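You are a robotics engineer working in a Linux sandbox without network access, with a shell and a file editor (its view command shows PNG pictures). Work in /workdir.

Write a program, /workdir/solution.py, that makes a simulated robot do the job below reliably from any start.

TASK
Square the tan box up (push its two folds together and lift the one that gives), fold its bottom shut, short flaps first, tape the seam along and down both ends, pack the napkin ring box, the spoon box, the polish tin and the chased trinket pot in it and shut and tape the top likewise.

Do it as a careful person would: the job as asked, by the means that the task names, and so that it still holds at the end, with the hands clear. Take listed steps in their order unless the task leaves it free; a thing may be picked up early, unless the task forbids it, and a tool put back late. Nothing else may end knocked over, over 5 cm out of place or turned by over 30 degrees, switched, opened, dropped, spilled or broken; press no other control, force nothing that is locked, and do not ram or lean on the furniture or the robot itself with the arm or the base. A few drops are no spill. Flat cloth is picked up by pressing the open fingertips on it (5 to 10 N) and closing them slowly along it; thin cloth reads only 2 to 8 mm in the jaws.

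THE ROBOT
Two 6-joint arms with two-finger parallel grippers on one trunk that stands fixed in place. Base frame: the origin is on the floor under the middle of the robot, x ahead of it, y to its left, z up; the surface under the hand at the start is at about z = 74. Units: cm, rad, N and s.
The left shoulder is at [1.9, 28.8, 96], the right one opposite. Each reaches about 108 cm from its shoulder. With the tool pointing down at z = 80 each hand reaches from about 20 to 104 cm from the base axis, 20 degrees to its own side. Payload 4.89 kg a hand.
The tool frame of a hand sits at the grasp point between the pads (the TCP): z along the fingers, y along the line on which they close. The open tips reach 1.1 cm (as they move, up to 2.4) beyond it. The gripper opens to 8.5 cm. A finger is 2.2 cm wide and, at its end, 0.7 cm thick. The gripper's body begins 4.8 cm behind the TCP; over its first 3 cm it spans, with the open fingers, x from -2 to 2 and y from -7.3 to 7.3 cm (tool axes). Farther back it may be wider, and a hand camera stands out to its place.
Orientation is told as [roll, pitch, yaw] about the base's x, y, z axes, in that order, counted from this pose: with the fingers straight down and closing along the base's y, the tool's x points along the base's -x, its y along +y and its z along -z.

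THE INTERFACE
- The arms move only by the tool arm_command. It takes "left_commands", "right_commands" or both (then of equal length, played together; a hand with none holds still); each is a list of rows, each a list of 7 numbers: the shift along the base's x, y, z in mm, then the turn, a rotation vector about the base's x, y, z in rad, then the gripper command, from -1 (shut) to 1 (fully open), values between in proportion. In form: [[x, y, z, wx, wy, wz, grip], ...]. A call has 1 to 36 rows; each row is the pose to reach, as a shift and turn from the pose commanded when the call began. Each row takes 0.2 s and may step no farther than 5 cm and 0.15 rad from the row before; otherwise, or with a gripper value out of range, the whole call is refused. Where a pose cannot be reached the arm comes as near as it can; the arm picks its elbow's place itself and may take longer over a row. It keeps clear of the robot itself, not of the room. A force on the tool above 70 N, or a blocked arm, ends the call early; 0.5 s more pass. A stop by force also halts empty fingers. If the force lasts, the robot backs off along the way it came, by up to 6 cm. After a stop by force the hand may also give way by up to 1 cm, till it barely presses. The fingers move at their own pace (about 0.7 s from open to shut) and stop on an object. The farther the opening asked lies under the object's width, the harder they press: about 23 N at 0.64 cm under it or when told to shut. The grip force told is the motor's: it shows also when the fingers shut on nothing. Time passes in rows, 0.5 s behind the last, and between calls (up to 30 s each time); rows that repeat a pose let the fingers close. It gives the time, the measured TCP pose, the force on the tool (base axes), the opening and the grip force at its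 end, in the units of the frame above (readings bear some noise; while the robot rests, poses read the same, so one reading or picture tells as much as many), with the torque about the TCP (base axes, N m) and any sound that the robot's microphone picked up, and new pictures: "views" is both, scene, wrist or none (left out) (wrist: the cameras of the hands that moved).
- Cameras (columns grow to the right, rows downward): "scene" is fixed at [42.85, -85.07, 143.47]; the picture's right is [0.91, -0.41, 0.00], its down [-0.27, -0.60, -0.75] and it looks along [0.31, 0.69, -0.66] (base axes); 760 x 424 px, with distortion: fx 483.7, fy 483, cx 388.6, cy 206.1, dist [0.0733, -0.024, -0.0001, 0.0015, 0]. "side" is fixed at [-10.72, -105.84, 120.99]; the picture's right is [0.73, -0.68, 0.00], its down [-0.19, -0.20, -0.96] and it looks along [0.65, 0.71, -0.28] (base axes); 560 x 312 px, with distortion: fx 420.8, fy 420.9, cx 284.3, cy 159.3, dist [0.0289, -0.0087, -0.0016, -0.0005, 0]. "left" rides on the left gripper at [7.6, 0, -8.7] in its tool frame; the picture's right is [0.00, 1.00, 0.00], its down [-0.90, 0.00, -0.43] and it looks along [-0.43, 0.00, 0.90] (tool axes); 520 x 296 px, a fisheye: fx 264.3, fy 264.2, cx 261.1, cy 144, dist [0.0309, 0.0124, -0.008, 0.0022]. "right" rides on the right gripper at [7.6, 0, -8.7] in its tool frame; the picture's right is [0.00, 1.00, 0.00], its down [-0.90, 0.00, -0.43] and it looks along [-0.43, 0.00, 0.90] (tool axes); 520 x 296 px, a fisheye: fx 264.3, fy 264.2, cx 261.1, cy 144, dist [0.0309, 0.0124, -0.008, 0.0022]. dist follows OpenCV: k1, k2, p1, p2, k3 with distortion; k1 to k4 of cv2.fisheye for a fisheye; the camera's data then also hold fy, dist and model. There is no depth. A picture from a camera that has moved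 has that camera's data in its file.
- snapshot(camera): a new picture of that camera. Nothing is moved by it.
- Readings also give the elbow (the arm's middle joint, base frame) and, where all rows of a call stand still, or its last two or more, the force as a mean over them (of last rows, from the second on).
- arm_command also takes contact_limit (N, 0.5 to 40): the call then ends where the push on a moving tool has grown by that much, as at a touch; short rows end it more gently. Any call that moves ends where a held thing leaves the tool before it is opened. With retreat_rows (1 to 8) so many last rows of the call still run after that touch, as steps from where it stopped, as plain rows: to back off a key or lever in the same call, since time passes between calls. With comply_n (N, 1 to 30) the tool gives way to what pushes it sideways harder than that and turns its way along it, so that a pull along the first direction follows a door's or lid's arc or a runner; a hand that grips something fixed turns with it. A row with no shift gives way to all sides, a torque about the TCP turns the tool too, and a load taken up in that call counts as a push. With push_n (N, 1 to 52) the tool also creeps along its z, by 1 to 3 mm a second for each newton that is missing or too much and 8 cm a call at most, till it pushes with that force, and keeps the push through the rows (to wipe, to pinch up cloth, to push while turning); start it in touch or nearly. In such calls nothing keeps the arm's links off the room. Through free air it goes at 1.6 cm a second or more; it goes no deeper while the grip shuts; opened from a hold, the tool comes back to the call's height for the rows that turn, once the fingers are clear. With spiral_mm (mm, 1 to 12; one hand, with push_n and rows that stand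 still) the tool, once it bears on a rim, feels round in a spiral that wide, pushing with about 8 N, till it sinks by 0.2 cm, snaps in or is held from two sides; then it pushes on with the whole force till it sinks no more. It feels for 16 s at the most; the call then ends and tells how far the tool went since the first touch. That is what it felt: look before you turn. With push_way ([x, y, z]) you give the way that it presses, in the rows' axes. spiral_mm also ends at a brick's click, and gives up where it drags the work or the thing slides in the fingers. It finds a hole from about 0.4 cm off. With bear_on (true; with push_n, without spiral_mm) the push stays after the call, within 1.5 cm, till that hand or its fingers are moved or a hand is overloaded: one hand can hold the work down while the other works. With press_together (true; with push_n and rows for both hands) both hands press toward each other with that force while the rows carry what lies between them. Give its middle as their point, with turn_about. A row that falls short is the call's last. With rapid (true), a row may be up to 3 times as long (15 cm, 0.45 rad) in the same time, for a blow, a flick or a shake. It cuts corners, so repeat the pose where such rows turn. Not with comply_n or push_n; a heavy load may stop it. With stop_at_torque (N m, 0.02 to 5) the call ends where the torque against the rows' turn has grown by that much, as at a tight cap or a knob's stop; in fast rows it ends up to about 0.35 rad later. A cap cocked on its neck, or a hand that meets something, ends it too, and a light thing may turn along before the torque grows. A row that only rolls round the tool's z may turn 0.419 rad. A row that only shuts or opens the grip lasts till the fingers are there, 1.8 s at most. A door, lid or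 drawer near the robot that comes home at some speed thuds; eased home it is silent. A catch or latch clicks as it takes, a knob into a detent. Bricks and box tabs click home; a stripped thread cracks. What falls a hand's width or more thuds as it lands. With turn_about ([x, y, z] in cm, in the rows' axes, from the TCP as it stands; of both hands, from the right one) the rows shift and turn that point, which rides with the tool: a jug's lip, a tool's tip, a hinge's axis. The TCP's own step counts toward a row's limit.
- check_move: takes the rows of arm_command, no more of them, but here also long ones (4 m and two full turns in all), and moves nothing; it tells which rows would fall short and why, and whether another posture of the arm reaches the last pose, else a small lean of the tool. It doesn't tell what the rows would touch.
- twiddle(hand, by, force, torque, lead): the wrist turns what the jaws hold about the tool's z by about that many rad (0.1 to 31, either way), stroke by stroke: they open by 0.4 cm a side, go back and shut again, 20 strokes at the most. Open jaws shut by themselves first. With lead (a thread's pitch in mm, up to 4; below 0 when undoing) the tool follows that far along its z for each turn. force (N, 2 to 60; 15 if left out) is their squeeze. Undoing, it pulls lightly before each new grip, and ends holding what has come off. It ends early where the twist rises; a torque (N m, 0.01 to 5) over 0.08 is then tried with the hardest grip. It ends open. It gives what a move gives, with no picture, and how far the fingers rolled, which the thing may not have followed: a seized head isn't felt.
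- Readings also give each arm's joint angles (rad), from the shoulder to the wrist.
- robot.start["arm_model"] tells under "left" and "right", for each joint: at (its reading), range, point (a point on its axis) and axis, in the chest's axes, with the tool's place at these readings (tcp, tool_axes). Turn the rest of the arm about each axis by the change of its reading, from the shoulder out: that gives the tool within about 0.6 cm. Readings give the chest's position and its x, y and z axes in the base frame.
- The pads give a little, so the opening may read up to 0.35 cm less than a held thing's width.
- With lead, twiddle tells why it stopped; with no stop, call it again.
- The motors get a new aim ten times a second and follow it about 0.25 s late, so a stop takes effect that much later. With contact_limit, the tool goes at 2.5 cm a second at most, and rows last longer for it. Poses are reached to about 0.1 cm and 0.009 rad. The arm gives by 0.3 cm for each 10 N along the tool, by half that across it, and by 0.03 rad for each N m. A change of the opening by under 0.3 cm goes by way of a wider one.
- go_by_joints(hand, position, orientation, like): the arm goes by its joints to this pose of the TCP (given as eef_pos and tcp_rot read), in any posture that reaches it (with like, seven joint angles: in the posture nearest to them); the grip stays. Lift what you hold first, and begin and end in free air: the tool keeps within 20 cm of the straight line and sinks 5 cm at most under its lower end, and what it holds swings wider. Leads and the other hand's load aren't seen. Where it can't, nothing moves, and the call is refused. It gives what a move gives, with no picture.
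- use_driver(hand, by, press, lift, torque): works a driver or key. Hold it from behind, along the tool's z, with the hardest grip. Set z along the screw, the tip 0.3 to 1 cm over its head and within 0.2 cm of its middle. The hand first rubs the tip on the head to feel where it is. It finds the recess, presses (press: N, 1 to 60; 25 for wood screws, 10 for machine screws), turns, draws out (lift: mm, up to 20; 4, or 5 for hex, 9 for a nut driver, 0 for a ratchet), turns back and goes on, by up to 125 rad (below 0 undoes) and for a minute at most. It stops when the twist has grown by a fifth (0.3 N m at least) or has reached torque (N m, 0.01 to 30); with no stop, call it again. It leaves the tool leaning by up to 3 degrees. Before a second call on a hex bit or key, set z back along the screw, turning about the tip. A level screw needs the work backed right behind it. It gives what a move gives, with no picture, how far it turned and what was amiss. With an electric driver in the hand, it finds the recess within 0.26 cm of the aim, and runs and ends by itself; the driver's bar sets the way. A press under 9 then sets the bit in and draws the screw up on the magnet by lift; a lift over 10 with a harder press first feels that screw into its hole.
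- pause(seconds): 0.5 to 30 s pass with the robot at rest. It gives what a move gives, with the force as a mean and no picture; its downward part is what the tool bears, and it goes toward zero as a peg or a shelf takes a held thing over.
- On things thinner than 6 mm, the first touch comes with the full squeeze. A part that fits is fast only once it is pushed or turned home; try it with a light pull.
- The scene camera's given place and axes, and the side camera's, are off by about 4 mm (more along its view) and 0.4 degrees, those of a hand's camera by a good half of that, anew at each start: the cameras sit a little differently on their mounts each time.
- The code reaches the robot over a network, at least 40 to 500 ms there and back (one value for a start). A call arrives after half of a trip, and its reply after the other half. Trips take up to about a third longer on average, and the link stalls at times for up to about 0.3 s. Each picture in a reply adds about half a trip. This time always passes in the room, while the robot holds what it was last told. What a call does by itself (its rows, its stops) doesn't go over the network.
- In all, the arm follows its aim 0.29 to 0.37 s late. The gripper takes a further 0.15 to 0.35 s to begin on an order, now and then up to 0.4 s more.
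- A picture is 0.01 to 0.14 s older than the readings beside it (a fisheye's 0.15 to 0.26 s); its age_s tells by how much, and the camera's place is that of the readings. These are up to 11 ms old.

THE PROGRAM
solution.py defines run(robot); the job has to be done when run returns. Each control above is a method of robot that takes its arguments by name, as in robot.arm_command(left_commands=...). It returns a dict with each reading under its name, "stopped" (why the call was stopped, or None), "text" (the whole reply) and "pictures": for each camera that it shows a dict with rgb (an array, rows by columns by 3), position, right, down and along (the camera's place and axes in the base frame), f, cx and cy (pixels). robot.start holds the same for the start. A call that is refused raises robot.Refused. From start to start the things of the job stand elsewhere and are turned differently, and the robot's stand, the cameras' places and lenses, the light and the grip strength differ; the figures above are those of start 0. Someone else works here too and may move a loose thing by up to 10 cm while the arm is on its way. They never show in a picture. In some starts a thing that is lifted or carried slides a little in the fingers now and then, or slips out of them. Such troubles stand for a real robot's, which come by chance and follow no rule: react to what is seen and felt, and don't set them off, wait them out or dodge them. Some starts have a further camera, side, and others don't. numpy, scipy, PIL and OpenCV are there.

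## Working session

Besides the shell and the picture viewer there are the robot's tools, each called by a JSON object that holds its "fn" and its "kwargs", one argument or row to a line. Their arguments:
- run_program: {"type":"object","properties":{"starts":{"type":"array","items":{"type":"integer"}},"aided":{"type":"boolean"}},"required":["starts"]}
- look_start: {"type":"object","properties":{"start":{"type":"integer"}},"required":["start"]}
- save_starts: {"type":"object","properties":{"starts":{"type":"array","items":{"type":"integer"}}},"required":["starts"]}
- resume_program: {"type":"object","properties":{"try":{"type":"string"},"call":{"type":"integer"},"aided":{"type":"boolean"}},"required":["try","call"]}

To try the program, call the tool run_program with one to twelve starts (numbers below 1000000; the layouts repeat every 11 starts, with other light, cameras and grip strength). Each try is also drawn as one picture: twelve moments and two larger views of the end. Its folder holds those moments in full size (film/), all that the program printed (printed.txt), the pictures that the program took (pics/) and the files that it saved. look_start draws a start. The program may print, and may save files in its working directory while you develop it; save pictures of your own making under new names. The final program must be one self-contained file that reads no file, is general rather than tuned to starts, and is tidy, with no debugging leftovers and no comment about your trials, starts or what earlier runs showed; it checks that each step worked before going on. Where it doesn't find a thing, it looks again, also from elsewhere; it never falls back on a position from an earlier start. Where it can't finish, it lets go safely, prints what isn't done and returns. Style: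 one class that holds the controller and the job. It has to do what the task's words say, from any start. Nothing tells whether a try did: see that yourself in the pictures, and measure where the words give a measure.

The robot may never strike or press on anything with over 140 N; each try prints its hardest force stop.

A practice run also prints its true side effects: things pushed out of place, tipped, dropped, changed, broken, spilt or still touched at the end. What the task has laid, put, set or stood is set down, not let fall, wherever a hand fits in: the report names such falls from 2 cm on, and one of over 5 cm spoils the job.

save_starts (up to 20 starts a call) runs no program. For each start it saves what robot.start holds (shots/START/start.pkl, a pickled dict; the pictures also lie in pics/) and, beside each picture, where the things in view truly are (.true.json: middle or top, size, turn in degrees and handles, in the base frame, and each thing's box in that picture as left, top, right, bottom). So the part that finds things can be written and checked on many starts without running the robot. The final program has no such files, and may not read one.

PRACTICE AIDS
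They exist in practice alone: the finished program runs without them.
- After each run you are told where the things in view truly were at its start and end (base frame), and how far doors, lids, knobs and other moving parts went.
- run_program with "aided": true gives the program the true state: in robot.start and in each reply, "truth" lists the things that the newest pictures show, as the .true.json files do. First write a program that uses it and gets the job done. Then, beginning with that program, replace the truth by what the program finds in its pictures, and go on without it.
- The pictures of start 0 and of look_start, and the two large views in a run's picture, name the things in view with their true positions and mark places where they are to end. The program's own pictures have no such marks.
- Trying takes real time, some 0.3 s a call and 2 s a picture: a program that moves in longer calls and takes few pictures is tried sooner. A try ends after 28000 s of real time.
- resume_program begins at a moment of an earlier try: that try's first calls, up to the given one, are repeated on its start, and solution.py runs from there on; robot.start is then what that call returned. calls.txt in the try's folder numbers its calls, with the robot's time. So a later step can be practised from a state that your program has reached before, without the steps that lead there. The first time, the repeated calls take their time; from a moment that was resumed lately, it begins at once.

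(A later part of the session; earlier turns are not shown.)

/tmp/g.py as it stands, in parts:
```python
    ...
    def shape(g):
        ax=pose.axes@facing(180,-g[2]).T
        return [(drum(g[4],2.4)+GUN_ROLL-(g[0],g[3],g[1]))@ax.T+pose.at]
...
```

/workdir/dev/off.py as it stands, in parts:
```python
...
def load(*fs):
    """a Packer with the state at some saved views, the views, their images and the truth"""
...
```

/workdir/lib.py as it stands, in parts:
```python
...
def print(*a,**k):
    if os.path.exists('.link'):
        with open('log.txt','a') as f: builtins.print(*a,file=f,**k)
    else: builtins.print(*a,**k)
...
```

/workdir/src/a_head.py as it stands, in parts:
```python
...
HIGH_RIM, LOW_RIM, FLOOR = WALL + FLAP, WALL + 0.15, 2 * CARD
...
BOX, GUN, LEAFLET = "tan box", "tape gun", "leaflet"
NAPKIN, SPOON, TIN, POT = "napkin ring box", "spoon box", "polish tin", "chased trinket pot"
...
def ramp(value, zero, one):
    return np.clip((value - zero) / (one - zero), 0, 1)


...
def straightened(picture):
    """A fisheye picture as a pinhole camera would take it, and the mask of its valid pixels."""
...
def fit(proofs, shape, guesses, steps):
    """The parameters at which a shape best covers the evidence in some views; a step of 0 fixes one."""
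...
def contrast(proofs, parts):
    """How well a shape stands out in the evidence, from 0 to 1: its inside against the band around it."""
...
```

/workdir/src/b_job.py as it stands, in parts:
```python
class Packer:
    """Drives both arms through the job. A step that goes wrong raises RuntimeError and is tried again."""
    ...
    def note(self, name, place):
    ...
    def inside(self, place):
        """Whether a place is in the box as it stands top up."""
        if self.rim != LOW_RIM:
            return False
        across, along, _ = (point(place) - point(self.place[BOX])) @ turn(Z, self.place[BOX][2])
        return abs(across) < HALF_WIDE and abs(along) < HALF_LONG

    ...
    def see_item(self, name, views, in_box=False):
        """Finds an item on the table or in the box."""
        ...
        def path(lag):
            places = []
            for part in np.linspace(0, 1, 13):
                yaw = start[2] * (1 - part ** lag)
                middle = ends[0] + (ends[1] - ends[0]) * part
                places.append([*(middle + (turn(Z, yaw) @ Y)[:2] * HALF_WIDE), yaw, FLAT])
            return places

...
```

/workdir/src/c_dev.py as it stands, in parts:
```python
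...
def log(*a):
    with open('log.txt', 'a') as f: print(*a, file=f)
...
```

View /tmp/t.png

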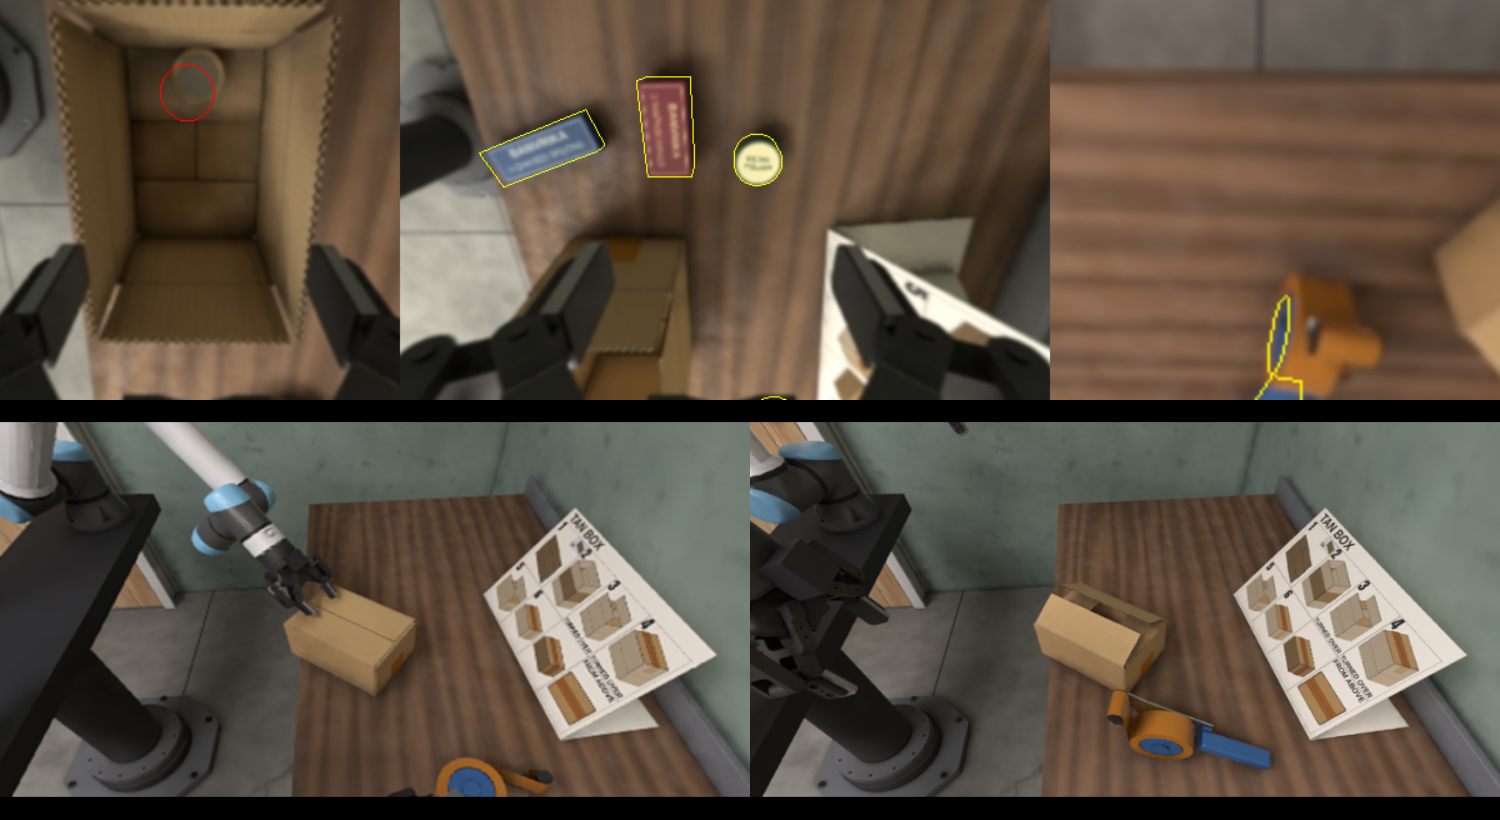

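```bash
cd /workdir && head -qn1 runs/043_start*/log.txt; grep -H -A1 "take_stock/find_item/look_into" runs/04[123]_start*/log.txt | grep "SEE chased" | cut -c6-130; cat > /tmp/t.py <<'EOF'
import sys; sys.path.insert(0,'/workdir/dev')
from off import *
out=[]; seen=set()
for f in sorted(glob.glob('/workdir/runs/04[123]*/v*_left.pkl'))[::-1]:
    d=pickle.load(open(f,'rb')); T={t['name']:t for t in d['r'].get('truth') or []}; t=T.get(POT)
    if 'look_into' not in d['where'] or not t or POT in d['packed'] : continue
    key=(f[:25],'take_stock' in d['where'])
    if key in seen or (not key[1] and len(seen)%3): seen.add(key); continue
    seen.add(key)
    rgb,_=straightened(d['r']['pictures']['left']); L=np.log(rgb+3); red,blue,light=L[...,0]-L[...,1],L[...,2]-L[...,1],L.mean(2)
    cool=blue-red/2; warm=red+blue/2; sl=np.s_[60:260,330:470]
    g=lambda m,k:np.dstack([np.uint8(np.clip(.3+(m[sl]-np.median(m[sl]))*k,0,1)*255)]*3)
    gr=np.hypot(cv2.Sobel(light,-1,1,0),cv2.Sobel(light,-1,0,1))
    out.append(np.vstack([np.uint8(np.clip(rgb[sl][...,::-1]*1.5,0,255)),g(blue,2),g(-red,4),g(light,1),g(gr,1)])); print(f[14:],t['centre'],t['tilt'])
    if len(out)==11: break
cv2.imwrite('/tmp/t.png',np.hstack(out))
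EOF
python3 /tmp/t.py
```

```text
!!! PLAN {'polish tin': [10], 'napkin ring box': [8]}
!!! PLAN {}
!!! PLAN {'chased trinket pot': [10], 'spoon box': [7]}
!!! PLAN {'backB': 'drop', 'spoon box': [10]}
!!! PLAN {'chased trinket pot': [-3], 'polish tin': [8], 'napkin ring box': [3]}
!!! PLAN {'outB': 'slide', 'napkin ring box': [10.5]}
!!! PLAN {'spoon box': [-1], 'napkin ring box': [5.5]}
!!! PLAN {'outB': 'drop', 'backT': 'slide'}
!!! PLAN {'chased trinket pot': [8], 'spoon box': [3], 'polish tin': [13.5]}
!!! PLAN {'chased trinket pot': [12.5], 'spoon box': [15], 'napkin ring box': [14]}
043_start26/log.txt-   SEE chased trinket pot [71.76 -0.4   0.  ] c=0.33 TRUE [73.1, 1.1, 76.6] -9.0 180
043_start26/log.txt-   SEE chased trinket pot [71.61 -0.47  0.  ] c=0.29 TRUE [73.1, 1.1, 76.6] -9.0 180
043_start26/log.txt-   SEE chased trinket pot [71.8  -0.59  0.  ] c=0.30 TRUE [73.1, 1.1, 76.6] -9.0 180
043_start26/log.txt-   SEE chased trinket pot [71.87 -0.44  0.  ] c=0.32 TRUE [73.1, 1.1, 76.6] -9.0 180
043_start28/log.txt-   SEE chased trinket pot [72.91 -4.7   0.  ] c=0.82 TRUE [73.1, -4.7, 76.4] 0.0 5
043_start32/log.txt-   SEE chased trinket pot [73.2  -0.54  0.  ] c=0.40 TRUE [74.0, 0.5, 76.6] 81.0 0
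043_start33/log.txt-   SEE chased trinket pot [ 73.81 -12.9    0.  ] c=0.19 TRUE [72.9, 9.6, 75.9] 116.0 180
043_start33/v228_left.pkl [69.8, -15.3, 76.6] 180
043_start33/v206_left.pkl [72.9, 9.6, 75.9] 180
043_start32/v188_left.pkl [74.0, 0.5, 76.6] 0
043_start28/v233_left.pkl [69.9, -10.6, 76.6] 0
043_start28/v209_left.pkl [73.1, -4.7, 76.4] 5
043_start26/v252_left.pkl [73.1, 1.1, 76.6] 180
042_start23/v252_left.pkl [70.8, -13.9, 76.6] 0
042_start23/v227_left.pkl [73.5, -11.0, 76.6] 0
042_start20/v225_left.pkl [70.3, -14.4, 76.6] 0
042_start19/v275_left.pkl [84.6, 9.7, 75.9] 0
042_start18/v200_left.pkl [84.6, -1.2, 75.9] 0
```

View /tmp/t.png

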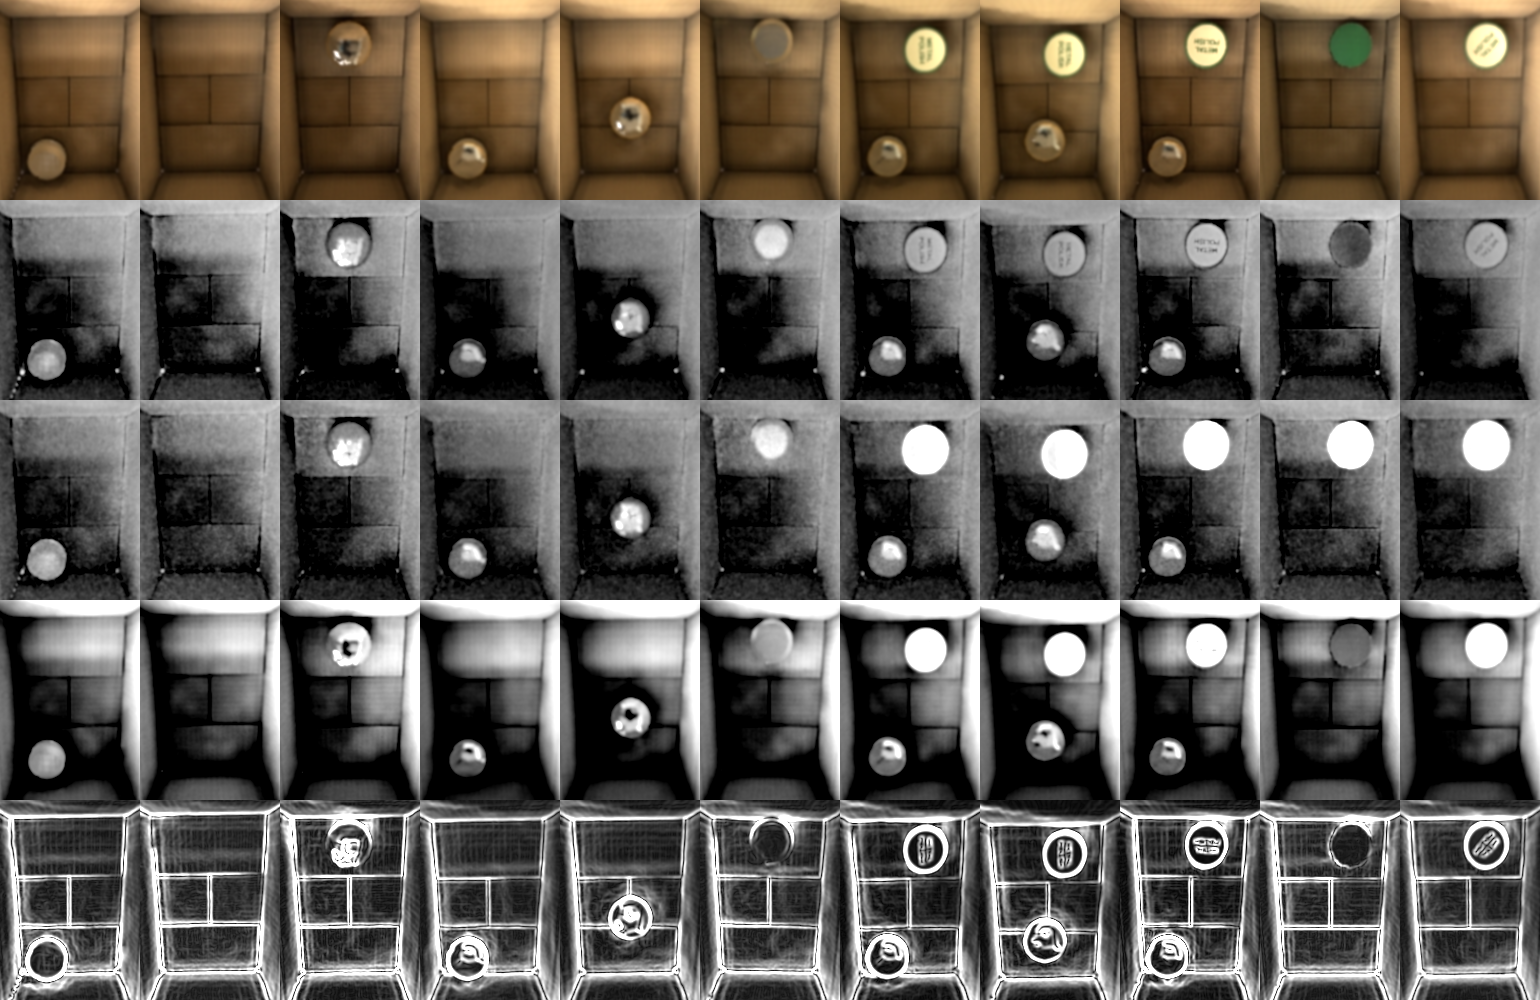

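```bash
cd /workdir && cat > /tmp/t.py <<'EOF'
import sys; sys.path.insert(0,'/workdir/dev')
from off import *
def match(s,name,proofs,shape,guesses,steps,least=.55):
    p=fit(proofs,shape,guesses,steps); c=contrast(proofs,shape(p)); s.c=c; s.p=p
    if c>least and name!=POT: s.note(name,p)
    return c>least
Packer.match=match
D=[]; cnt={}
for f in sorted(glob.glob('/workdir/runs/0[34]*/v*_left.pkl'))[::-1]:
    try: d=pickle.load(open(f,'rb')); T={t['name']:t for t in d['r'].get('truth') or []}; t=T.get(POT); w=d['where']; d['packed']
    except Exception: continue
    if not w or d['rim']!=LOW_RIM or not t: continue
    over=abs(d['pose'][0][1]-d['place'][BOX][1])<10 and abs(d['pose'][0][0]-d['place'][BOX][0])<3
    if not over or not('look_into' in w or w.endswith('pick')): continue
    key=(f[:25],w,len(d['packed'])); 
    if key in cnt: continue
    cnt[key]=1
    j,V,I,T=load(f[14:-4])
    for n in (NAPKIN,SPOON,TIN):
        if n in T and j.inside(T[n]['centre']): j.see_item(n,V,True)
    rgb,_=straightened(d['r']['pictures']['left']); L=np.log(rgb+3)
    D.append((f[14:-9],j,V,t,j.inside(t['centre']),L[...,0]-L[...,1],L[...,2]-L[...,1],L.mean(2)))
print(len(D),sum(d[4] for d in D))
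mean=lambda v,k=71:v-cv2.blur(v,(k,k))
def med(v,k=71):
    v=v-np.median(v); return v-(cv2.medianBlur(np.uint8(np.clip(v*50+128,0,255)),k)-127.5)/50
def top(v,k=55): return cv2.morphologyEx(cv2.blur(v,(5,5)),cv2.MORPH_TOPHAT,np.ones((k,k)))
def toph(v,k=65): return cv2.morphologyEx(cv2.blur(v,(5,5)),cv2.MORPH_TOPHAT,np.ones((1,k)))
VAR={'old':lambda r,b,l:ramp(mean(l+1.5*(b-r/2)),.25,.55),
'med':lambda r,b,l:ramp(med(l+1.5*(b-r/2)),.2,.45),
'med.3':lambda r,b,l:ramp(med(b-r/2+.3*l),.08,.2),
'med.3/91':lambda r,b,l:ramp(med(b-r/2+.3*l,91),.1,.25),
'med.15/91':lambda r,b,l:ramp(med(b-r/2+.15*l,91),.08,.2),
'med0/91':lambda r,b,l:ramp(med(b-r/2,91),.06,.16),
'toph':lambda r,b,l:ramp(toph(b-r/2+.3*l),.2,.35),
}
for k,F in VAR.items():
    R=[];N=[]
    for f,j,V,t,ins,r,b,l in D:
        V[0].colours['gleam']=np.float32(F(r,b,l)); j.see_item(POT,V,True); e=np.hypot(*(j.p[:2]-t['centre'][:2]))
        (R if ins else N).append((round(float(j.c),2),round(float(e),1),f[1:3]+f[9:]))
    print(k,'mean err',np.mean([x[1] for x in R]).round(2),'\n  low',sorted(R)[:5],'\n  err',sorted(R,key=lambda x:-x[1])[:4],'\n  absent',sorted(N)[::-1][:3],flush=True)
EOF
time python3 /tmp/t.py
```

```text
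137 108
old mean err 1.4 
  low [(0.0, 7.2, '4328/v269'), (0.0, 84.6, '4324/v266'), (0.24, 0.4, '4332/v194'), (0.32, 2.0, '4326/v252'), (0.38, 1.4, '4332/v192')] 
  err [(0.0, 84.6, '4324/v266'), (0.0, 7.2, '4328/v269'), (0.32, 2.0, '4326/v252'), (0.38, 1.4, '4332/v192')] 
  absent [(0.37, 39.1, '410/v216'), (0.34, 31.4, '4216/v246'), (0.3, 36.6, '4223/v208')]
med mean err 1.45 
  low [(0.0, 7.3, '4328/v269'), (0.0, 84.6, '4324/v266'), (0.26, 0.5, '4332/v194'), (0.42, 2.4, '4326/v252'), (0.44, 1.7, '4332/v192')] 
  err [(0.0, 84.6, '4324/v266'), (0.0, 7.3, '4328/v269'), (0.42, 2.4, '4326/v252'), (0.5, 1.9, '4332/v188')] 
  absent [(0.44, 38.7, '410/v216'), (0.35, 35.7, '4217/v217'), (0.35, 22.1, '4217/v416')]
med.3 mean err 1.41 
  low [(0.0, 7.0, '4328/v269'), (0.0, 84.6, '4324/v266'), (0.23, 0.7, '4332/v194'), (0.45, 2.1, '4332/v192'), (0.49, 1.7, '4326/v252')] 
  err [(0.0, 84.6, '4324/v266'), (0.0, 7.0, '4328/v269'), (0.45, 2.1, '4332/v192'), (0.53, 2.0, '4332/v188')] 
  absent [(0.49, 38.8, '410/v216'), (0.39, 35.5, '4217/v217'), (0.38, 36.6, '4223/v208')]
med.3/91 mean err 1.51 
  low [(0.0, 7.4, '4328/v269'), (0.0, 84.6, '4324/v266'), (0.29, 1.9, '4332/v194'), (0.43, 1.7, '4326/v252'), (0.44, 1.8, '4332/v192')] 
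  err [(0.0, 84.6, '4324/v266'), (0.0, 7.4, '4328/v269'), (0.29, 1.9, '4332/v194'), (0.48, 1.9, '4332/v188')] 
  absent [(0.33, 38.8, '410/v216'), (0.25, 35.6, '4217/v217'), (0.23, 22.1, '4217/v416')]
med.15/91 mean err 1.48 
  low [(0.0, 6.8, '4328/v269'), (0.0, 84.6, '4324/v266'), (0.29, 1.8, '4332/v194'), (0.45, 2.0, '4332/v192'), (0.47, 0.3, '407/v261')] 
  err [(0.0, 84.6, '4324/v266'), (0.0, 6.8, '4328/v269'), (0.45, 2.0, '4332/v192'), (0.52, 2.0, '4332/v188')] 
  absent [(0.35, 38.7, '410/v216'), (0.27, 35.6, '4217/v217'), (0.25, 22.2, '4217/v416')]
med0/91 mean err 1.56 
  low [(0.0, 16.3, '4328/v269'), (0.0, 84.6, '4324/v266'), (0.34, 1.7, '4332/v194'), (0.42, 2.2, '4332/v192'), (0.43, 0.3, '407/v261')] 
  err [(0.0, 84.6, '4324/v266'), (0.0, 16.3, '4328/v269'), (0.42, 2.2, '4332/v192'), (0.5, 2.1, '4332/v188')] 
  absent [(0.35, 38.7, '410/v216'), (0.27, 35.8, '4217/v217'), (0.27, 14.1, '4218/v200')]
toph mean err 1.99 
  low [(0.0, 84.6, '4324/v266'), (0.0, 84.8, '4328/v269'), (0.18, 0.4, '4332/v194'), (0.35, 0.1, '4326/v252'), (0.38, 0.4, '4332/v192')] 
  err [(0.0, 84.8, '4328/v269'), (0.0, 84.6, '4324/v266'), (0.88, 1.0, '4328/v249'), (0.99, 1.0, '4325/v258')] 
  absent [(0.07, 40.2, '410/v216'), (0.05, 47.2, '414/v199'), (0.05, 16.9, '4218/v200')]
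real	0m37.576s
user	0m34.735s
sys	0m2.744s
```

```bash
cd /workdir && python3 - <<'EOF'
s=open('/tmp/t.py').read()
a=s.index("VAR={"); b=s.index("for k,F")
s=s[:a]+'''VAR={(w,lo,hi,k):(lambda r,b,l,w=w,lo=lo,hi=hi,k=k:ramp(toph(b-r/2+w*l,k),lo,hi)) for w,lo,hi,k in((.3,.12,.24,65),(.3,.14,.26,75),(.6,.2,.35,65),(.6,.22,.38,75),(1,.3,.5,71),(0,.06,.14,71))}
D=[d for d in D if d[0] not in('043_start28/v269','043_start24/v266')]
'''+s[b:].replace("[:5]","[:4]").replace("[:4],'\\n  absent'","[:2],'\\n  absent'")
open('/tmp/t.py','w').write(s)
EOF
python3 /tmp/t.py
```

```text
137 108
(0.3, 0.12, 0.24, 65) mean err 0.51 
  low [(0.34, 5.9, '4332/v194'), (0.56, 0.3, '4326/v252'), (0.56, 0.4, '4332/v192'), (0.57, 0.4, '4332/v188')] 
  err [(0.34, 5.9, '4332/v194'), (0.95, 1.2, '4325/v241')] 
  absent [(0.52, 23.6, '4214/v562'), (0.5, 23.8, '4214/v246'), (0.49, 32.2, '417/v204')]
(0.3, 0.14, 0.26, 75) mean err 0.5 
  low [(0.28, 3.9, '4332/v194'), (0.52, 1.1, '4326/v252'), (0.53, 0.8, '4332/v192'), (0.55, 0.7, '4332/v188')] 
  err [(0.28, 3.9, '4332/v194'), (0.89, 1.1, '4328/v249')] 
  absent [(0.49, 32.1, '417/v204'), (0.48, 23.7, '4214/v562'), (0.47, 23.9, '4214/v246')]
(0.6, 0.2, 0.35, 65) mean err 0.49 
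  low [(0.19, 3.8, '4332/v194'), (0.44, 0.3, '4326/v252'), (0.47, 0.6, '4332/v192'), (0.51, 0.4, '4332/v188')] 
  err [(0.19, 3.8, '4332/v194'), (0.97, 1.2, '4325/v274')] 
  absent [(0.49, 23.8, '4214/v562'), (0.47, 23.8, '4214/v246'), (0.46, 21.7, '4214/v227')]
(0.6, 0.22, 0.38, 75) mean err 0.49 
  low [(0.29, 3.9, '4332/v194'), (0.4, 1.1, '4326/v252'), (0.44, 0.8, '4332/v192'), (0.48, 0.7, '4332/v188')] 
  err [(0.29, 3.9, '4332/v194'), (0.9, 1.1, '4328/v249')] 
  absent [(0.47, 32.2, '417/v204'), (0.46, 23.9, '4214/v562'), (0.44, 23.9, '4214/v246')]
(1, 0.3, 0.5, 71) mean err 0.84 
  low [(0.28, 3.7, '4332/v194'), (0.4, 0.4, '4326/v252'), (0.44, 14.3, '4332/v192'), (0.48, 14.6, '4332/v188')] 
  err [(0.48, 14.6, '4332/v188'), (0.44, 14.3, '4332/v192')] 
  absent [(0.49, 23.9, '4214/v562'), (0.46, 24.0, '4214/v246'), (0.45, 21.8, '4214/v227')]
(0, 0.06, 0.14, 71) mean err 0.53 
  low [(0.49, 4.6, '4332/v194'), (0.58, 0.0, '407/v237'), (0.59, 1.0, '4332/v192'), (0.61, 1.1, '4332/v188')] 
  err [(0.49, 4.6, '4332/v194'), (0.61, 1.1, '4332/v188')] 
  absent [(0.53, 23.5, '4214/v562'), (0.51, 23.6, '4214/v246'), (0.5, 32.3, '417/v204')]
```

```bash
cd /workdir && python3 - <<'EOF'
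s=open('/tmp/t.py').read()
a=s.index("VAR={"); b=s.index("D=[d for d in D")
s=s[:a]+'''def th(v,k,bl):
    return v-cv2.morphologyEx(cv2.blur(v,(bl,bl)),cv2.MORPH_OPEN,np.ones((1,k)))
VAR={(w,lo,hi,k,bl):(lambda r,b,l,w=w,lo=lo,hi=hi,k=k,bl=bl:ramp(th(b-r/2+w*l,k,bl),lo,hi)) for w,lo,hi,k,bl in((.3,.18,.3,65,5),(.3,.16,.26,65,15),(.3,.13,.23,71,25),(.15,.12,.2,71,21),(.15,.1,.18,81,31),(.3,.12,.22,81,35))}
'''+s[b:]
open('/tmp/t.py','w').write(s)
EOF
python3 /tmp/t.py
```

```text
137 108
(0.3, 0.18, 0.3, 65, 5) mean err 0.4 
  low [(0.2, 0.2, '4332/v194'), (0.44, 0.3, '4326/v252'), (0.49, 0.4, '4332/v192'), (0.51, 0.4, '4332/v188')] 
  err [(0.89, 1.0, '4328/v249'), (0.99, 0.9, '4325/v241')] 
  absent [(0.41, 23.9, '4214/v562'), (0.39, 23.9, '4214/v246'), (0.35, 22.1, '4214/v227')]
(0.3, 0.16, 0.26, 65, 15) mean err 0.38 
  low [(0.19, 2.2, '4332/v194'), (0.38, 0.3, '4332/v192'), (0.39, 0.2, '4326/v252'), (0.42, 0.4, '4332/v188')] 
  err [(0.19, 2.2, '4332/v194'), (0.91, 0.9, '4333/v319')] 
  absent [(0.38, 32.4, '417/v204'), (0.3, 38.1, '4214/v246'), (0.23, 46.7, '414/v199')]
(0.3, 0.13, 0.23, 71, 25) mean err 0.37 
  low [(0.23, 2.4, '4332/v194'), (0.34, 0.6, '4326/v252'), (0.4, 0.2, '4332/v192'), (0.45, 0.1, '4332/v188')] 
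  err [(0.23, 2.4, '4332/v194'), (0.8, 0.8, '4328/v249')] 
  absent [(0.45, 39.9, '410/v216'), (0.37, 25.3, '4219/v275'), (0.36, 32.6, '4219/v242')]
(0.15, 0.12, 0.2, 71, 21) mean err 0.39 
  low [(0.25, 2.3, '4332/v194'), (0.43, 0.1, '4332/v192'), (0.44, 0.3, '407/v261'), (0.44, 0.3, '4332/v188')] 
  err [(0.25, 2.3, '4332/v194'), (0.95, 1.0, '4325/v224')] 
  absent [(0.34, 40.1, '410/v216'), (0.28, 32.6, '417/v204'), (0.26, 38.5, '4214/v246')]
(0.15, 0.1, 0.18, 81, 31) mean err 0.4 
  low [(0.28, 2.4, '4332/v194'), (0.4, 0.2, '4332/v192'), (0.42, 0.2, '4332/v188'), (0.46, 0.9, '4326/v252')] 
  err [(0.28, 2.4, '4332/v194'), (0.46, 0.9, '4326/v252')] 
  absent [(0.24, 39.9, '410/v216'), (0.22, 31.3, '4219/v242'), (0.21, 38.5, '4214/v246')]
(0.3, 0.12, 0.22, 81, 35) mean err 0.42 
  low [(0.23, 2.3, '4332/v194'), (0.29, 0.9, '4326/v252'), (0.36, 0.5, '4332/v192'), (0.39, 0.3, '4332/v188')] 
  err [(0.23, 2.3, '4332/v194'), (0.76, 0.9, '4328/v249')] 
  absent [(0.29, 39.8, '410/v216'), (0.22, 24.3, '4333/v212'), (0.2, 32.7, '4219/v242')]
```

```bash
cd /workdir && wc -l src/*.py && cat src/a_head.py
```

```text
  428 src/a_head.py
 1073 src/b_job.py
   66 src/c_dev.py
 1567 total
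"""Squares up a flat carton, tapes its bottom, packs four things in it and tapes its top.

Lengths are in cm, angles in degrees and forces in N, in the base frame. A shape is a list
of convex parts, each given by its corners; a place is [x, y, yaw, ...] on the table.
"""
import re
from collections import namedtuple
from functools import lru_cache, partial
from itertools import combinations, product

import cv2
import numpy as np
from scipy.optimize import minimize
from scipy.spatial import ConvexHull
from scipy.spatial.transform import Rotation

Pose = namedtuple("Pose", "at axes gap")
View = namedtuple("View", "eye axes colours light free")

X, Y, Z = np.eye(3)
DOWN = np.diag([-1.0, 1.0, -1.0])
LEFT, RIGHT = "left", "right"
SIDE = {LEFT: 1, RIGHT: -1}
TABLE = 74.0
OPEN = 8.5
GIVE = 0.033
CAMERA = np.array([7.6, 0, -8.7])
FOCAL, WIDTH, HEIGHT = 264.0, 800, 400
UPPER_ARM, FOREARM = 42.5, 39.2
JOINT_LOW = np.array([-2.9, -1.6, 0.3, -1.08, 0.3, -2.98])
JOINT_HIGH = np.array([2.9, 1.9, 2.8, 4.7, 2.84, 2.98])
CELL = 0.5
GRID = np.dstack(np.mgrid[45:125:CELL, -95:65:CELL])

# The carton: half its length and width between the middles of its walls, and its card.
HALF_LONG, HALF_WIDE, WALL, FLAP, CARD = 11.18, 7.65, 11.2, 7.55, 0.35
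HALF_TUBE = WALL / 2 + FLAP
HIGH_RIM, LOW_RIM, FLOOR = WALL + FLAP, WALL + 0.15, 2 * CARD
FLAT = 2.0

# The tape gun as it lies: x from the middle of its handle to the roller, z up.
GUN_HEIGHT = 2.9
ON_ROLL, HANDLE_RISE = -90, 22
GUN_GRIP = np.array([4.4, 0.0, 0.4, 44.0])
GUN_TWIST = 0.00042
GUN_ROLL = np.array([12.95, 2.8, 0])
GUN_ROLLER = np.array([23.5, -3.3, 0])
ROLLER_RADIUS, TAPE_TAIL = 1.2, 5.5
TAPING_PLACE = np.array([0.0, -4.0, 52.0])

BOX, GUN, LEAFLET = "tan box", "tape gun", "leaflet"
NAPKIN, SPOON, TIN, POT = "napkin ring box", "spoon box", "polish tin", "chased trinket pot"
SIZE = {NAPKIN: (10.0, 4.8, 4.4), SPOON: (12.5, 4.4, 2.6), TIN: (5.4, 5.4, 3.0), POT: (5.4, 5.4, 3.8)}
ROUND = (TIN, POT)
COLOUR = {NAPKIN: "red", SPOON: "blue", TIN: "tin", POT: "metal"}
PACKING_PITCH = {NAPKIN: -8, SPOON: -8, TIN: 20, POT: 20}
APPROACH, PLUNGE = 9.0, 20.5

# Each item's place in the box (across, along, yaw), in the order that leaves room for the hand.
BERTH = {POT: (-3.4, -7.6, -90), SPOON: (3.0, -2.5, -90), TIN: (2.6, 7.4, 90), NAPKIN: (-4.1, 0.9, 90)}


def unit(vector):
    return vector / np.linalg.norm(vector)


def turn(axis, angle):
    return cv2.Rodrigues(axis * np.radians(angle))[0]


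def sin(angle):
    return np.sin(np.radians(angle))


def cos(angle):
    return np.cos(np.radians(angle))


def ramp(value, zero, one):
    return np.clip((value - zero) / (one - zero), 0, 1)


def point(place, height=0.0):
    """The point at a height over a place on the table."""
    return np.array([place[0], place[1], TABLE + height])


def block(*spans):
    return np.array(list(product(*spans)), float)


def drum(radius, *heights):
    return np.array([[radius * cos(a), radius * sin(a), z] for a in range(0, 360, 15) for z in heights])


def placed(parts, place):
    axes, origin = turn(Z, place[2]), point(place)
    return [part @ axes.T + origin for part in parts]


def carried(parts, pose):
    return [part @ pose.axes.T + pose.at for part in parts]


def sheet(start, end, half):
    """A piece of card from one line to another; half is half of such a line."""
    out = unit(np.cross(end - start, half)) * CARD / 2
    return np.array([edge + i * half + j * out for edge in (start, end) for i in (-1, 1) for j in (-1, 1)])


def tube_shape(place):
    """The carton lying on a long wall; place[3] is how far its end walls have risen."""
    rise = 2 * HALF_WIDE * (Z * sin(place[3]) - Y * cos(place[3]))
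    left, right = (Y * side * HALF_LONG + Z * CARD / 2 for side in (1, -1))
    layer = Z * CARD * max(cos(place[3]), 0)
    walls = ((left, right), (right, right + rise), (left + layer, left + rise + layer),
             (left + rise + layer, right + rise + layer))
    return placed([sheet(*wall, X * HALF_TUBE) for wall in walls], place)


def box_shape(place, rim):
    """The standing carton; place[3:] is its skew and the folds of its left, right, far and near flap."""
    across = turn(Z, place[3]) @ X
    body = block((-1, 1), (-1, 1), (0, 1)) @ [across * (HALF_WIDE + CARD / 2), Y * (HALF_LONG + CARD / 2), Z * rim]
    parts = [body]
    ends = [(Y * side, HALF_LONG, across * (HALF_WIDE - CARD), rim - CARD) for side in (1, -1)]
    sides = [(across * side, HALF_WIDE, Y * (HALF_LONG - CARD / 2), rim) for side in (1, -1)]
    for (out, offset, half, height), fold in zip(ends + sides, place[4:]):
        hinge = out * offset + Z * height
        parts.append(sheet(hinge, hinge + FLAP * (Z * cos(fold) - out * sin(fold)), half))
    return placed(parts, place)


def item_parts(name):
    length, width, height = SIZE[name]
    if name in ROUND:
        return [drum(width / 2, 0, height)]
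    return [block((-length / 2, length / 2), (-width / 2, width / 2), (0, height))]


def item_face(name):
    """What shows of an item: the pot's side mirrors the table, so only its lid does."""
    if name == POT:
        return [np.vstack([drum(2.65, 3.25), drum(1.5, 3.8)])]
    return [drum(2.7, 0.4, 3.0)] if name == TIN else item_parts(name)


def gun_blue():
    return [block((-6, 7.2), (-1.1, 1.1), (-1.5, 1.5)), drum(3.7, 2.5) + GUN_ROLL]


def gun_parts():
    return gun_blue()[:1] + [drum(5.5, -2.4, 2.4) + GUN_ROLL, block((7, 24.7), (-4.5, 0), (-2.9, 2.9))]


@lru_cache(maxsize=None)
def gun_rest(roll):
    """The gun's axes and height on the table when it is rolled about its handle, from 0 (flat) to ON_ROLL."""
    axes = turn(Y, -HANDLE_RISE * roll / ON_ROLL) @ turn(X, roll)
    return axes, -(np.vstack(gun_parts()) @ axes[2]).min()


def lying_gun(parts, place):
    """The gun on the table; place[3] is its roll."""
    axes, height = gun_rest(place[3])
    return placed([part @ axes.T + Z * height for part in parts], place)


def held_gun(parts, pose, grip):
    """The gun in a hand; grip is the TCP's place in the gun's frame and the fingers' pitch toward the roller."""
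    return carried([(part - grip[:3]) @ facing(180, -grip[3]) for part in parts], pose)


def leaflet_parts():
    return [np.vstack([block((-9.7, 9.7), (-21, 21), (0,)), block((0,), (-21, 21), (26.5,))])]


def leaflet_foot():
    return [np.vstack([block((-9.7,), (-21, 21), (0,)), block((-7.5,), (-21, 21), (6,))])]


def tip_reach(gap):
    """How far the fingertips stand beyond the TCP."""
    return float(np.interp(gap, [0, 2, 4, 6, 7.5, 8.5], [2.42, 2.38, 2.2, 1.87, 1.47, 1.1]))


def hand_parts(gap):
    """The gripper in its tool frame: pads, links and knuckles, then the body, its plug and the camera."""
    tip, inner = tip_reach(gap), gap / 2
    swing = 39 - 5.2 * gap
    knuckle = block((-2, 2), (0, 3.8 + 3.17 * cos(swing)), np.array([-9, -7.6]) + 3.17 * sin(swing))
    pad = block((-1.1, 1.1), (inner, inner + 1.35), (tip - 3.8, tip - 0.5))
    finger = [np.vstack([pad, block((-1.1, 1.1), (inner, inner + 0.75), (tip,))]),
              block((-1.9, 1.9), (inner, inner + 3.1), (tip - 6.5, tip - 3.6)),
              np.vstack([knuckle, block((-2, 2), (inner + 3.1,), (tip - 4.8,)), block((-2, 2), (0, 3.8), (-9.3,))])]
    body = [drum(3.8, -22, -7), block((-5.4, -3), (-2, 2), (-12.3, -8.4)), block((3, 10), (-2, 2), (-11.8, -8.4))]
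    return finger + [part * [1, -1, 1] for part in finger] + body


def project(view, points):
    local = (points - view.eye) @ view.axes
    return FOCAL * local[..., :2] / np.maximum(local[..., 2:], 0.5) + (WIDTH / 2, HEIGHT / 2)


def outline(view, parts, grow=0):
    """The mask of the pixels that a shape covers."""
    mask = np.zeros((HEIGHT, WIDTH), np.uint8)
    for part in parts:
        cv2.fillConvexPoly(mask, cv2.convexHull(np.int32(project(view, part) * 16)), 1, shift=4)
    return cv2.dilate(mask, np.ones((2 * grow + 1,) * 2, np.uint8)) if grow else mask


def sample(view, image, points):
    """The values of an image at an array of points, zero outside it."""
    pixels = np.float32(project(view, points))
    values = cv2.remap(np.float32(image), pixels.reshape(-1, *pixels.shape[-2:]), None, cv2.INTER_LINEAR)
    return values.reshape(points.shape[:-1] + image.shape[2:])


def grid_at(height):
    """The grid over the table, at a height."""
    return np.dstack([GRID, np.full(GRID.shape[:2], TABLE + height)])


def disc_mean(image, inner, outer):
    """The mean of a map of the grid over a ring around each cell."""
    cells = int(outer / CELL)
    radius = np.hypot(*np.mgrid[-cells:cells + 1, -cells:cells + 1]) * CELL
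    kernel = np.float32((radius >= inner) & (radius <= outer))
    return cv2.filter2D(image, -1, kernel / kernel.sum())


def straightened(picture):
    """A fisheye picture as a pinhole camera would take it, and the mask of its valid pixels."""
    lens = np.array([[picture["f"], 0, picture["cx"]], [0, picture["fy"], picture["cy"]], [0, 0, 1]])
    pinhole = np.array([[FOCAL, 0, WIDTH / 2], [0, FOCAL, HEIGHT / 2], [0, 0, 1]])
    maps = cv2.fisheye.initUndistortRectifyMap(lens, np.array(picture["dist"], float), np.eye(3), pinhole,
                                               (WIDTH, HEIGHT), cv2.CV_32F)
    rgb = cv2.GaussianBlur(np.float32(picture["rgb"]), (0, 0), 0.9)
    valid = cv2.remap(np.ones(rgb.shape[:2], np.uint8), *maps, cv2.INTER_NEAREST)
    return cv2.remap(rgb, *maps, cv2.INTER_LINEAR, borderMode=cv2.BORDER_REPLICATE), valid


def colour_classes(tint):
    """How much each pixel looks like each material; tint is log red/green, blue/green and light over the wood's."""
    red, blue, light = np.moveaxis(tint, -1, 0)
    warm, cool = red + blue / 2, blue - red / 2
    not_wood = ramp(warm, -0.025, -0.075)
    green = ramp(warm, -0.25, -0.45) * ramp(blue, 0.1, 0)
    brighter, cooler = (value - cv2.blur(value, (71, 71)) for value in (light, cool))
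    cream = ramp(warm, -0.08, -0.16) * ramp(np.maximum(light, brighter), 0.3, 0.55)
    return {"wood": ramp(abs(warm), 0.09, 0.05) * ramp(abs(cool), 0.3, 0.22),
            "card": not_wood * ramp(cool, 0.12, 0.02) * ramp(red, -0.3, -0.2),
            "orange": ramp(cool, -0.25, -0.45),
            "red": ramp(warm, 0.1, 0.3),
            "blue": ramp(blue, 0.2, 0.36) * ramp(red, -0.2, -0.34),
            "green": green,
            "tin": np.maximum(green, cream),
            "metal": ramp(warm, -0.04, -0.1) * ramp(cool, 0, 0.08),
            "gleam": ramp(brighter + 1.5 * cooler, 0.25, 0.55),
            "paper": not_wood * ramp(light, -0.4, 0)}


def evidence(view, colour, hidden=()):
    """An image that is 1 where the colour is, -1 where it is not and 0 where something else may hide it."""
    return (2 * view.colours[colour] - 1) * (view.free > outline(view, hidden, 2))


def blob(proofs, height, inner, outer, region=1):
    """Where in a region of the grid the evidence best fills a disc at a height, with little in a ring around it."""
    votes = [sample(view, proof, grid_at(height)) for view, proof in proofs]
    filled = np.float32(np.clip(np.sum(votes, axis=0) / np.maximum(np.count_nonzero(votes, axis=0), 1), 0, 1))
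    score = region * (disc_mean(filled, 0, inner) - 2 * disc_mean(filled, outer, outer + 1.5))
    return GRID[np.unravel_index(score.argmax(), score.shape)]


def fit(proofs, shape, guesses, steps):
    """The parameters at which a shape best covers the evidence in some views; a step of 0 fixes one."""
    steps = np.array(steps, float)
    basis = np.diag(steps)[steps > 0]

    def cost(shift, origin):
        parts = shape(origin + shift @ basis)
        masks = [outline(view, parts) for view, _ in proofs]
        return -sum(cv2.mean(proof, mask)[0] * cv2.countNonZero(mask) for (_, proof), mask in zip(proofs, masks))

    def descend(origin, scale, tolerance):
        simplex = np.vstack([np.zeros(len(basis)), np.eye(len(basis)) * scale])
        found = minimize(cost, simplex[0], (origin,), "Nelder-Mead",
                         options={"initial_simplex": simplex, "xatol": tolerance, "fatol": np.inf})
        return found.fun, origin + found.x @ basis

    best = min((descend(np.array(guess, float), 1, 0.2) for guess in guesses), key=lambda found: found[0])[1]
    for scale in (-0.6, 0.3):
        best = descend(best, scale, 0.02)[1]
    return best


def contrast(proofs, parts):
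    """How well a shape stands out in the evidence, from 0 to 1: its inside against the band around it."""
    inside, around = [], []
    for view, proof in proofs:
        mask = outline(view, parts)
        inside.append(proof[(mask > 0) & (proof != 0)])
        around.append(proof[(outline(view, parts, 7) > outline(view, parts, 2)) & (proof != 0)])
    inside, around = np.concatenate(inside), np.concatenate(around)
    return (inside.mean() - around.mean()) / 2 if min(len(inside), len(around)) > 60 else 0.0


def skin(parts, spacing):
    """Points along the edges and face diagonals of a shape."""
    points = []
    for part in parts:
        for triangle in ConvexHull(part).simplices:
            for a, b in combinations(part[np.sort(triangle)], 2):
                points.append(np.linspace(a, b, 2 + int(np.linalg.norm(a - b) / spacing)))
    return np.unique(np.vstack(points).round(2), axis=0)


@lru_cache(maxsize=None)
def hand_skin(gap):
    return skin(hand_parts(gap), 3.0)


def faces(parts):
    return [ConvexHull(part).equations for part in parts]


def clearance(points, solids):
    """The least distance of points from convex solids, each given by its faces; below 0 inside."""
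    return min((np.min(np.max(points @ solid[:, :3].T + solid[:, 3], axis=1)) for solid in solids), default=np.inf)


def facing(yaw, pitch=0.0, roll=0.0):
    """Tool axes with the camera looking along yaw, and the fingers swung from straight down that way by pitch."""
    return turn(Z, yaw) @ turn(X, roll) @ turn(Y, -pitch) @ DOWN


def shifted(pose, shift, gap=None):
    return Pose(pose.at + shift, pose.axes, pose.gap if gap is None else gap)


def raised(way, height):
    return {hand: shifted(pose, Z * height) for hand, pose in way.items()}


def touching(axes, gap, spot, normal=Z):
    """The pose in which the fingertips just touch a surface around a spot."""
    stand_off = 1.1 * abs(axes[:, 0] @ normal) + (gap / 2 + 0.7) * abs(axes[:, 1] @ normal)
    return Pose(spot + normal * stand_off - axes[:, 2] * tip_reach(gap), axes, gap)


def lookout(eye, yaw, pitch):
    axes = facing(yaw, pitch)
    return Pose(np.array(eye, float) - axes @ CAMERA, axes, OPEN)


def forearm_end(hand, pose):
    """Points on the underside of the wrist link that juts out sideways to the forearm."""
    pan, lift, elbow, nod = arm_joints(hand, pose)[:4]
    out, sideways, _ = turn(Z, -SIDE[hand] * np.degrees(pan)).T
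    link = np.cos(lift + elbow - nod) * out - np.sin(lift + elbow - nod) * Z
    middle = pose.at - 24.2 * pose.axes[:, 2] - 10 * link
    return middle + block((-2, 2), (-3, 4, 11, 18), (-6,)) @ [out, sideways * SIDE[hand], Z]


def arm_joints(hand, pose):
    """The six joint angles (rad) for a pose, those of the left arm mirrored; None if it is out of reach."""
    mirror = np.diag([1.0, -SIDE[hand], 1.0])
    across, closing, along = (mirror @ pose.axes @ mirror).T
    wrist = mirror @ pose.at - 24.2 * along - (6, -42, 96)
    pan = np.arctan2(wrist[1], wrist[0]) - np.arcsin(13.4 / max(np.hypot(*wrist[:2]), 13.4))
    out = np.array([np.cos(pan), np.sin(pan), 0])
    tilt = np.arctan2(-along @ out, -along[2])
    link = np.cos(tilt) * out - np.sin(tilt) * Z
    far, high = (wrist - 10 * link) @ out, wrist[2] - 10 * link[2]
    bend = (far ** 2 + high ** 2 - UPPER_ARM ** 2 - FOREARM ** 2) / (2 * UPPER_ARM * FOREARM)
    if abs(bend) > 1:
        return None
    elbow = np.arccos(bend)
    lift = np.arctan2(far, high) - np.arctan2(FOREARM * np.sin(elbow), UPPER_ARM + FOREARM * bend)
    nod = (lift + elbow - tilt + 1.335) % (2 * np.pi) - 1.335
    return np.array([pan, lift, elbow, nod, np.arccos(along[1] * out[0] - along[0] * out[1]),
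                     np.arctan2(closing @ link, -across @ link)])


def reaches(hand, *poses):
    for pose in poses:
        joints = arm_joints(hand, pose)
        if joints is None or np.any(joints < JOINT_LOW) or np.any(joints > JOINT_HIGH):
            return False
    return True


def within_reach(hand, pose):
    """The pose, drawn toward the shoulder as far as the arm needs it."""
    inward = unit(np.array([6, 42 * SIDE[hand], pose.at[2]]) - pose.at)
    nearer = (shifted(pose, inward * back) for back in range(0, 20, 2))
    return next((choice for choice in nearer if reaches(hand, choice)), pose)


def has_room(hand, poses, solids, least):
    """Whether a hand reaches some poses and keeps a least distance from solids there."""
    for pose in reversed(poses):
        if not reaches(hand, pose):
            return False
        points = np.vstack(carried([hand_skin(round(pose.gap, 1))], pose) + [forearm_end(hand, pose)])
        if min(clearance(points, solids), 4 * (points[:, 2].min() - TABLE)) <= least:
            return False
    return True


def sweep(hand, start, end):
    """The motion between two poses as a function of 0..1, and its angle; it rolls the way that the wrist can."""
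    axis = np.cross(start.axes[:, 2], end.axes[:, 2]) + 1e-12
    swing = np.degrees(np.arctan2(np.linalg.norm(axis), start.axes[:, 2] @ end.axes[:, 2]))
    rest = (turn(unit(axis), swing) @ start.axes).T @ end.axes
    roll = np.degrees(np.arctan2(rest[1, 0], rest[0, 0]))

    def between(part):
        axes = turn(unit(axis), swing * part) @ start.axes @ turn(Z, roll * part)
        return Pose(start.at + (end.at - start.at) * part, axes, end.gap)

    if abs(roll) > 3:
        joints = [arm_joints(hand, between(part)) for part in np.linspace(0, 1, 9)]
        wrist = [angles[5] for angles in joints if angles is not None] or [0.0]
        roll -= SIDE[hand] * np.degrees(wrist[-1] - np.unwrap(wrist)[-1])
    return between, np.hypot(swing, roll)
```

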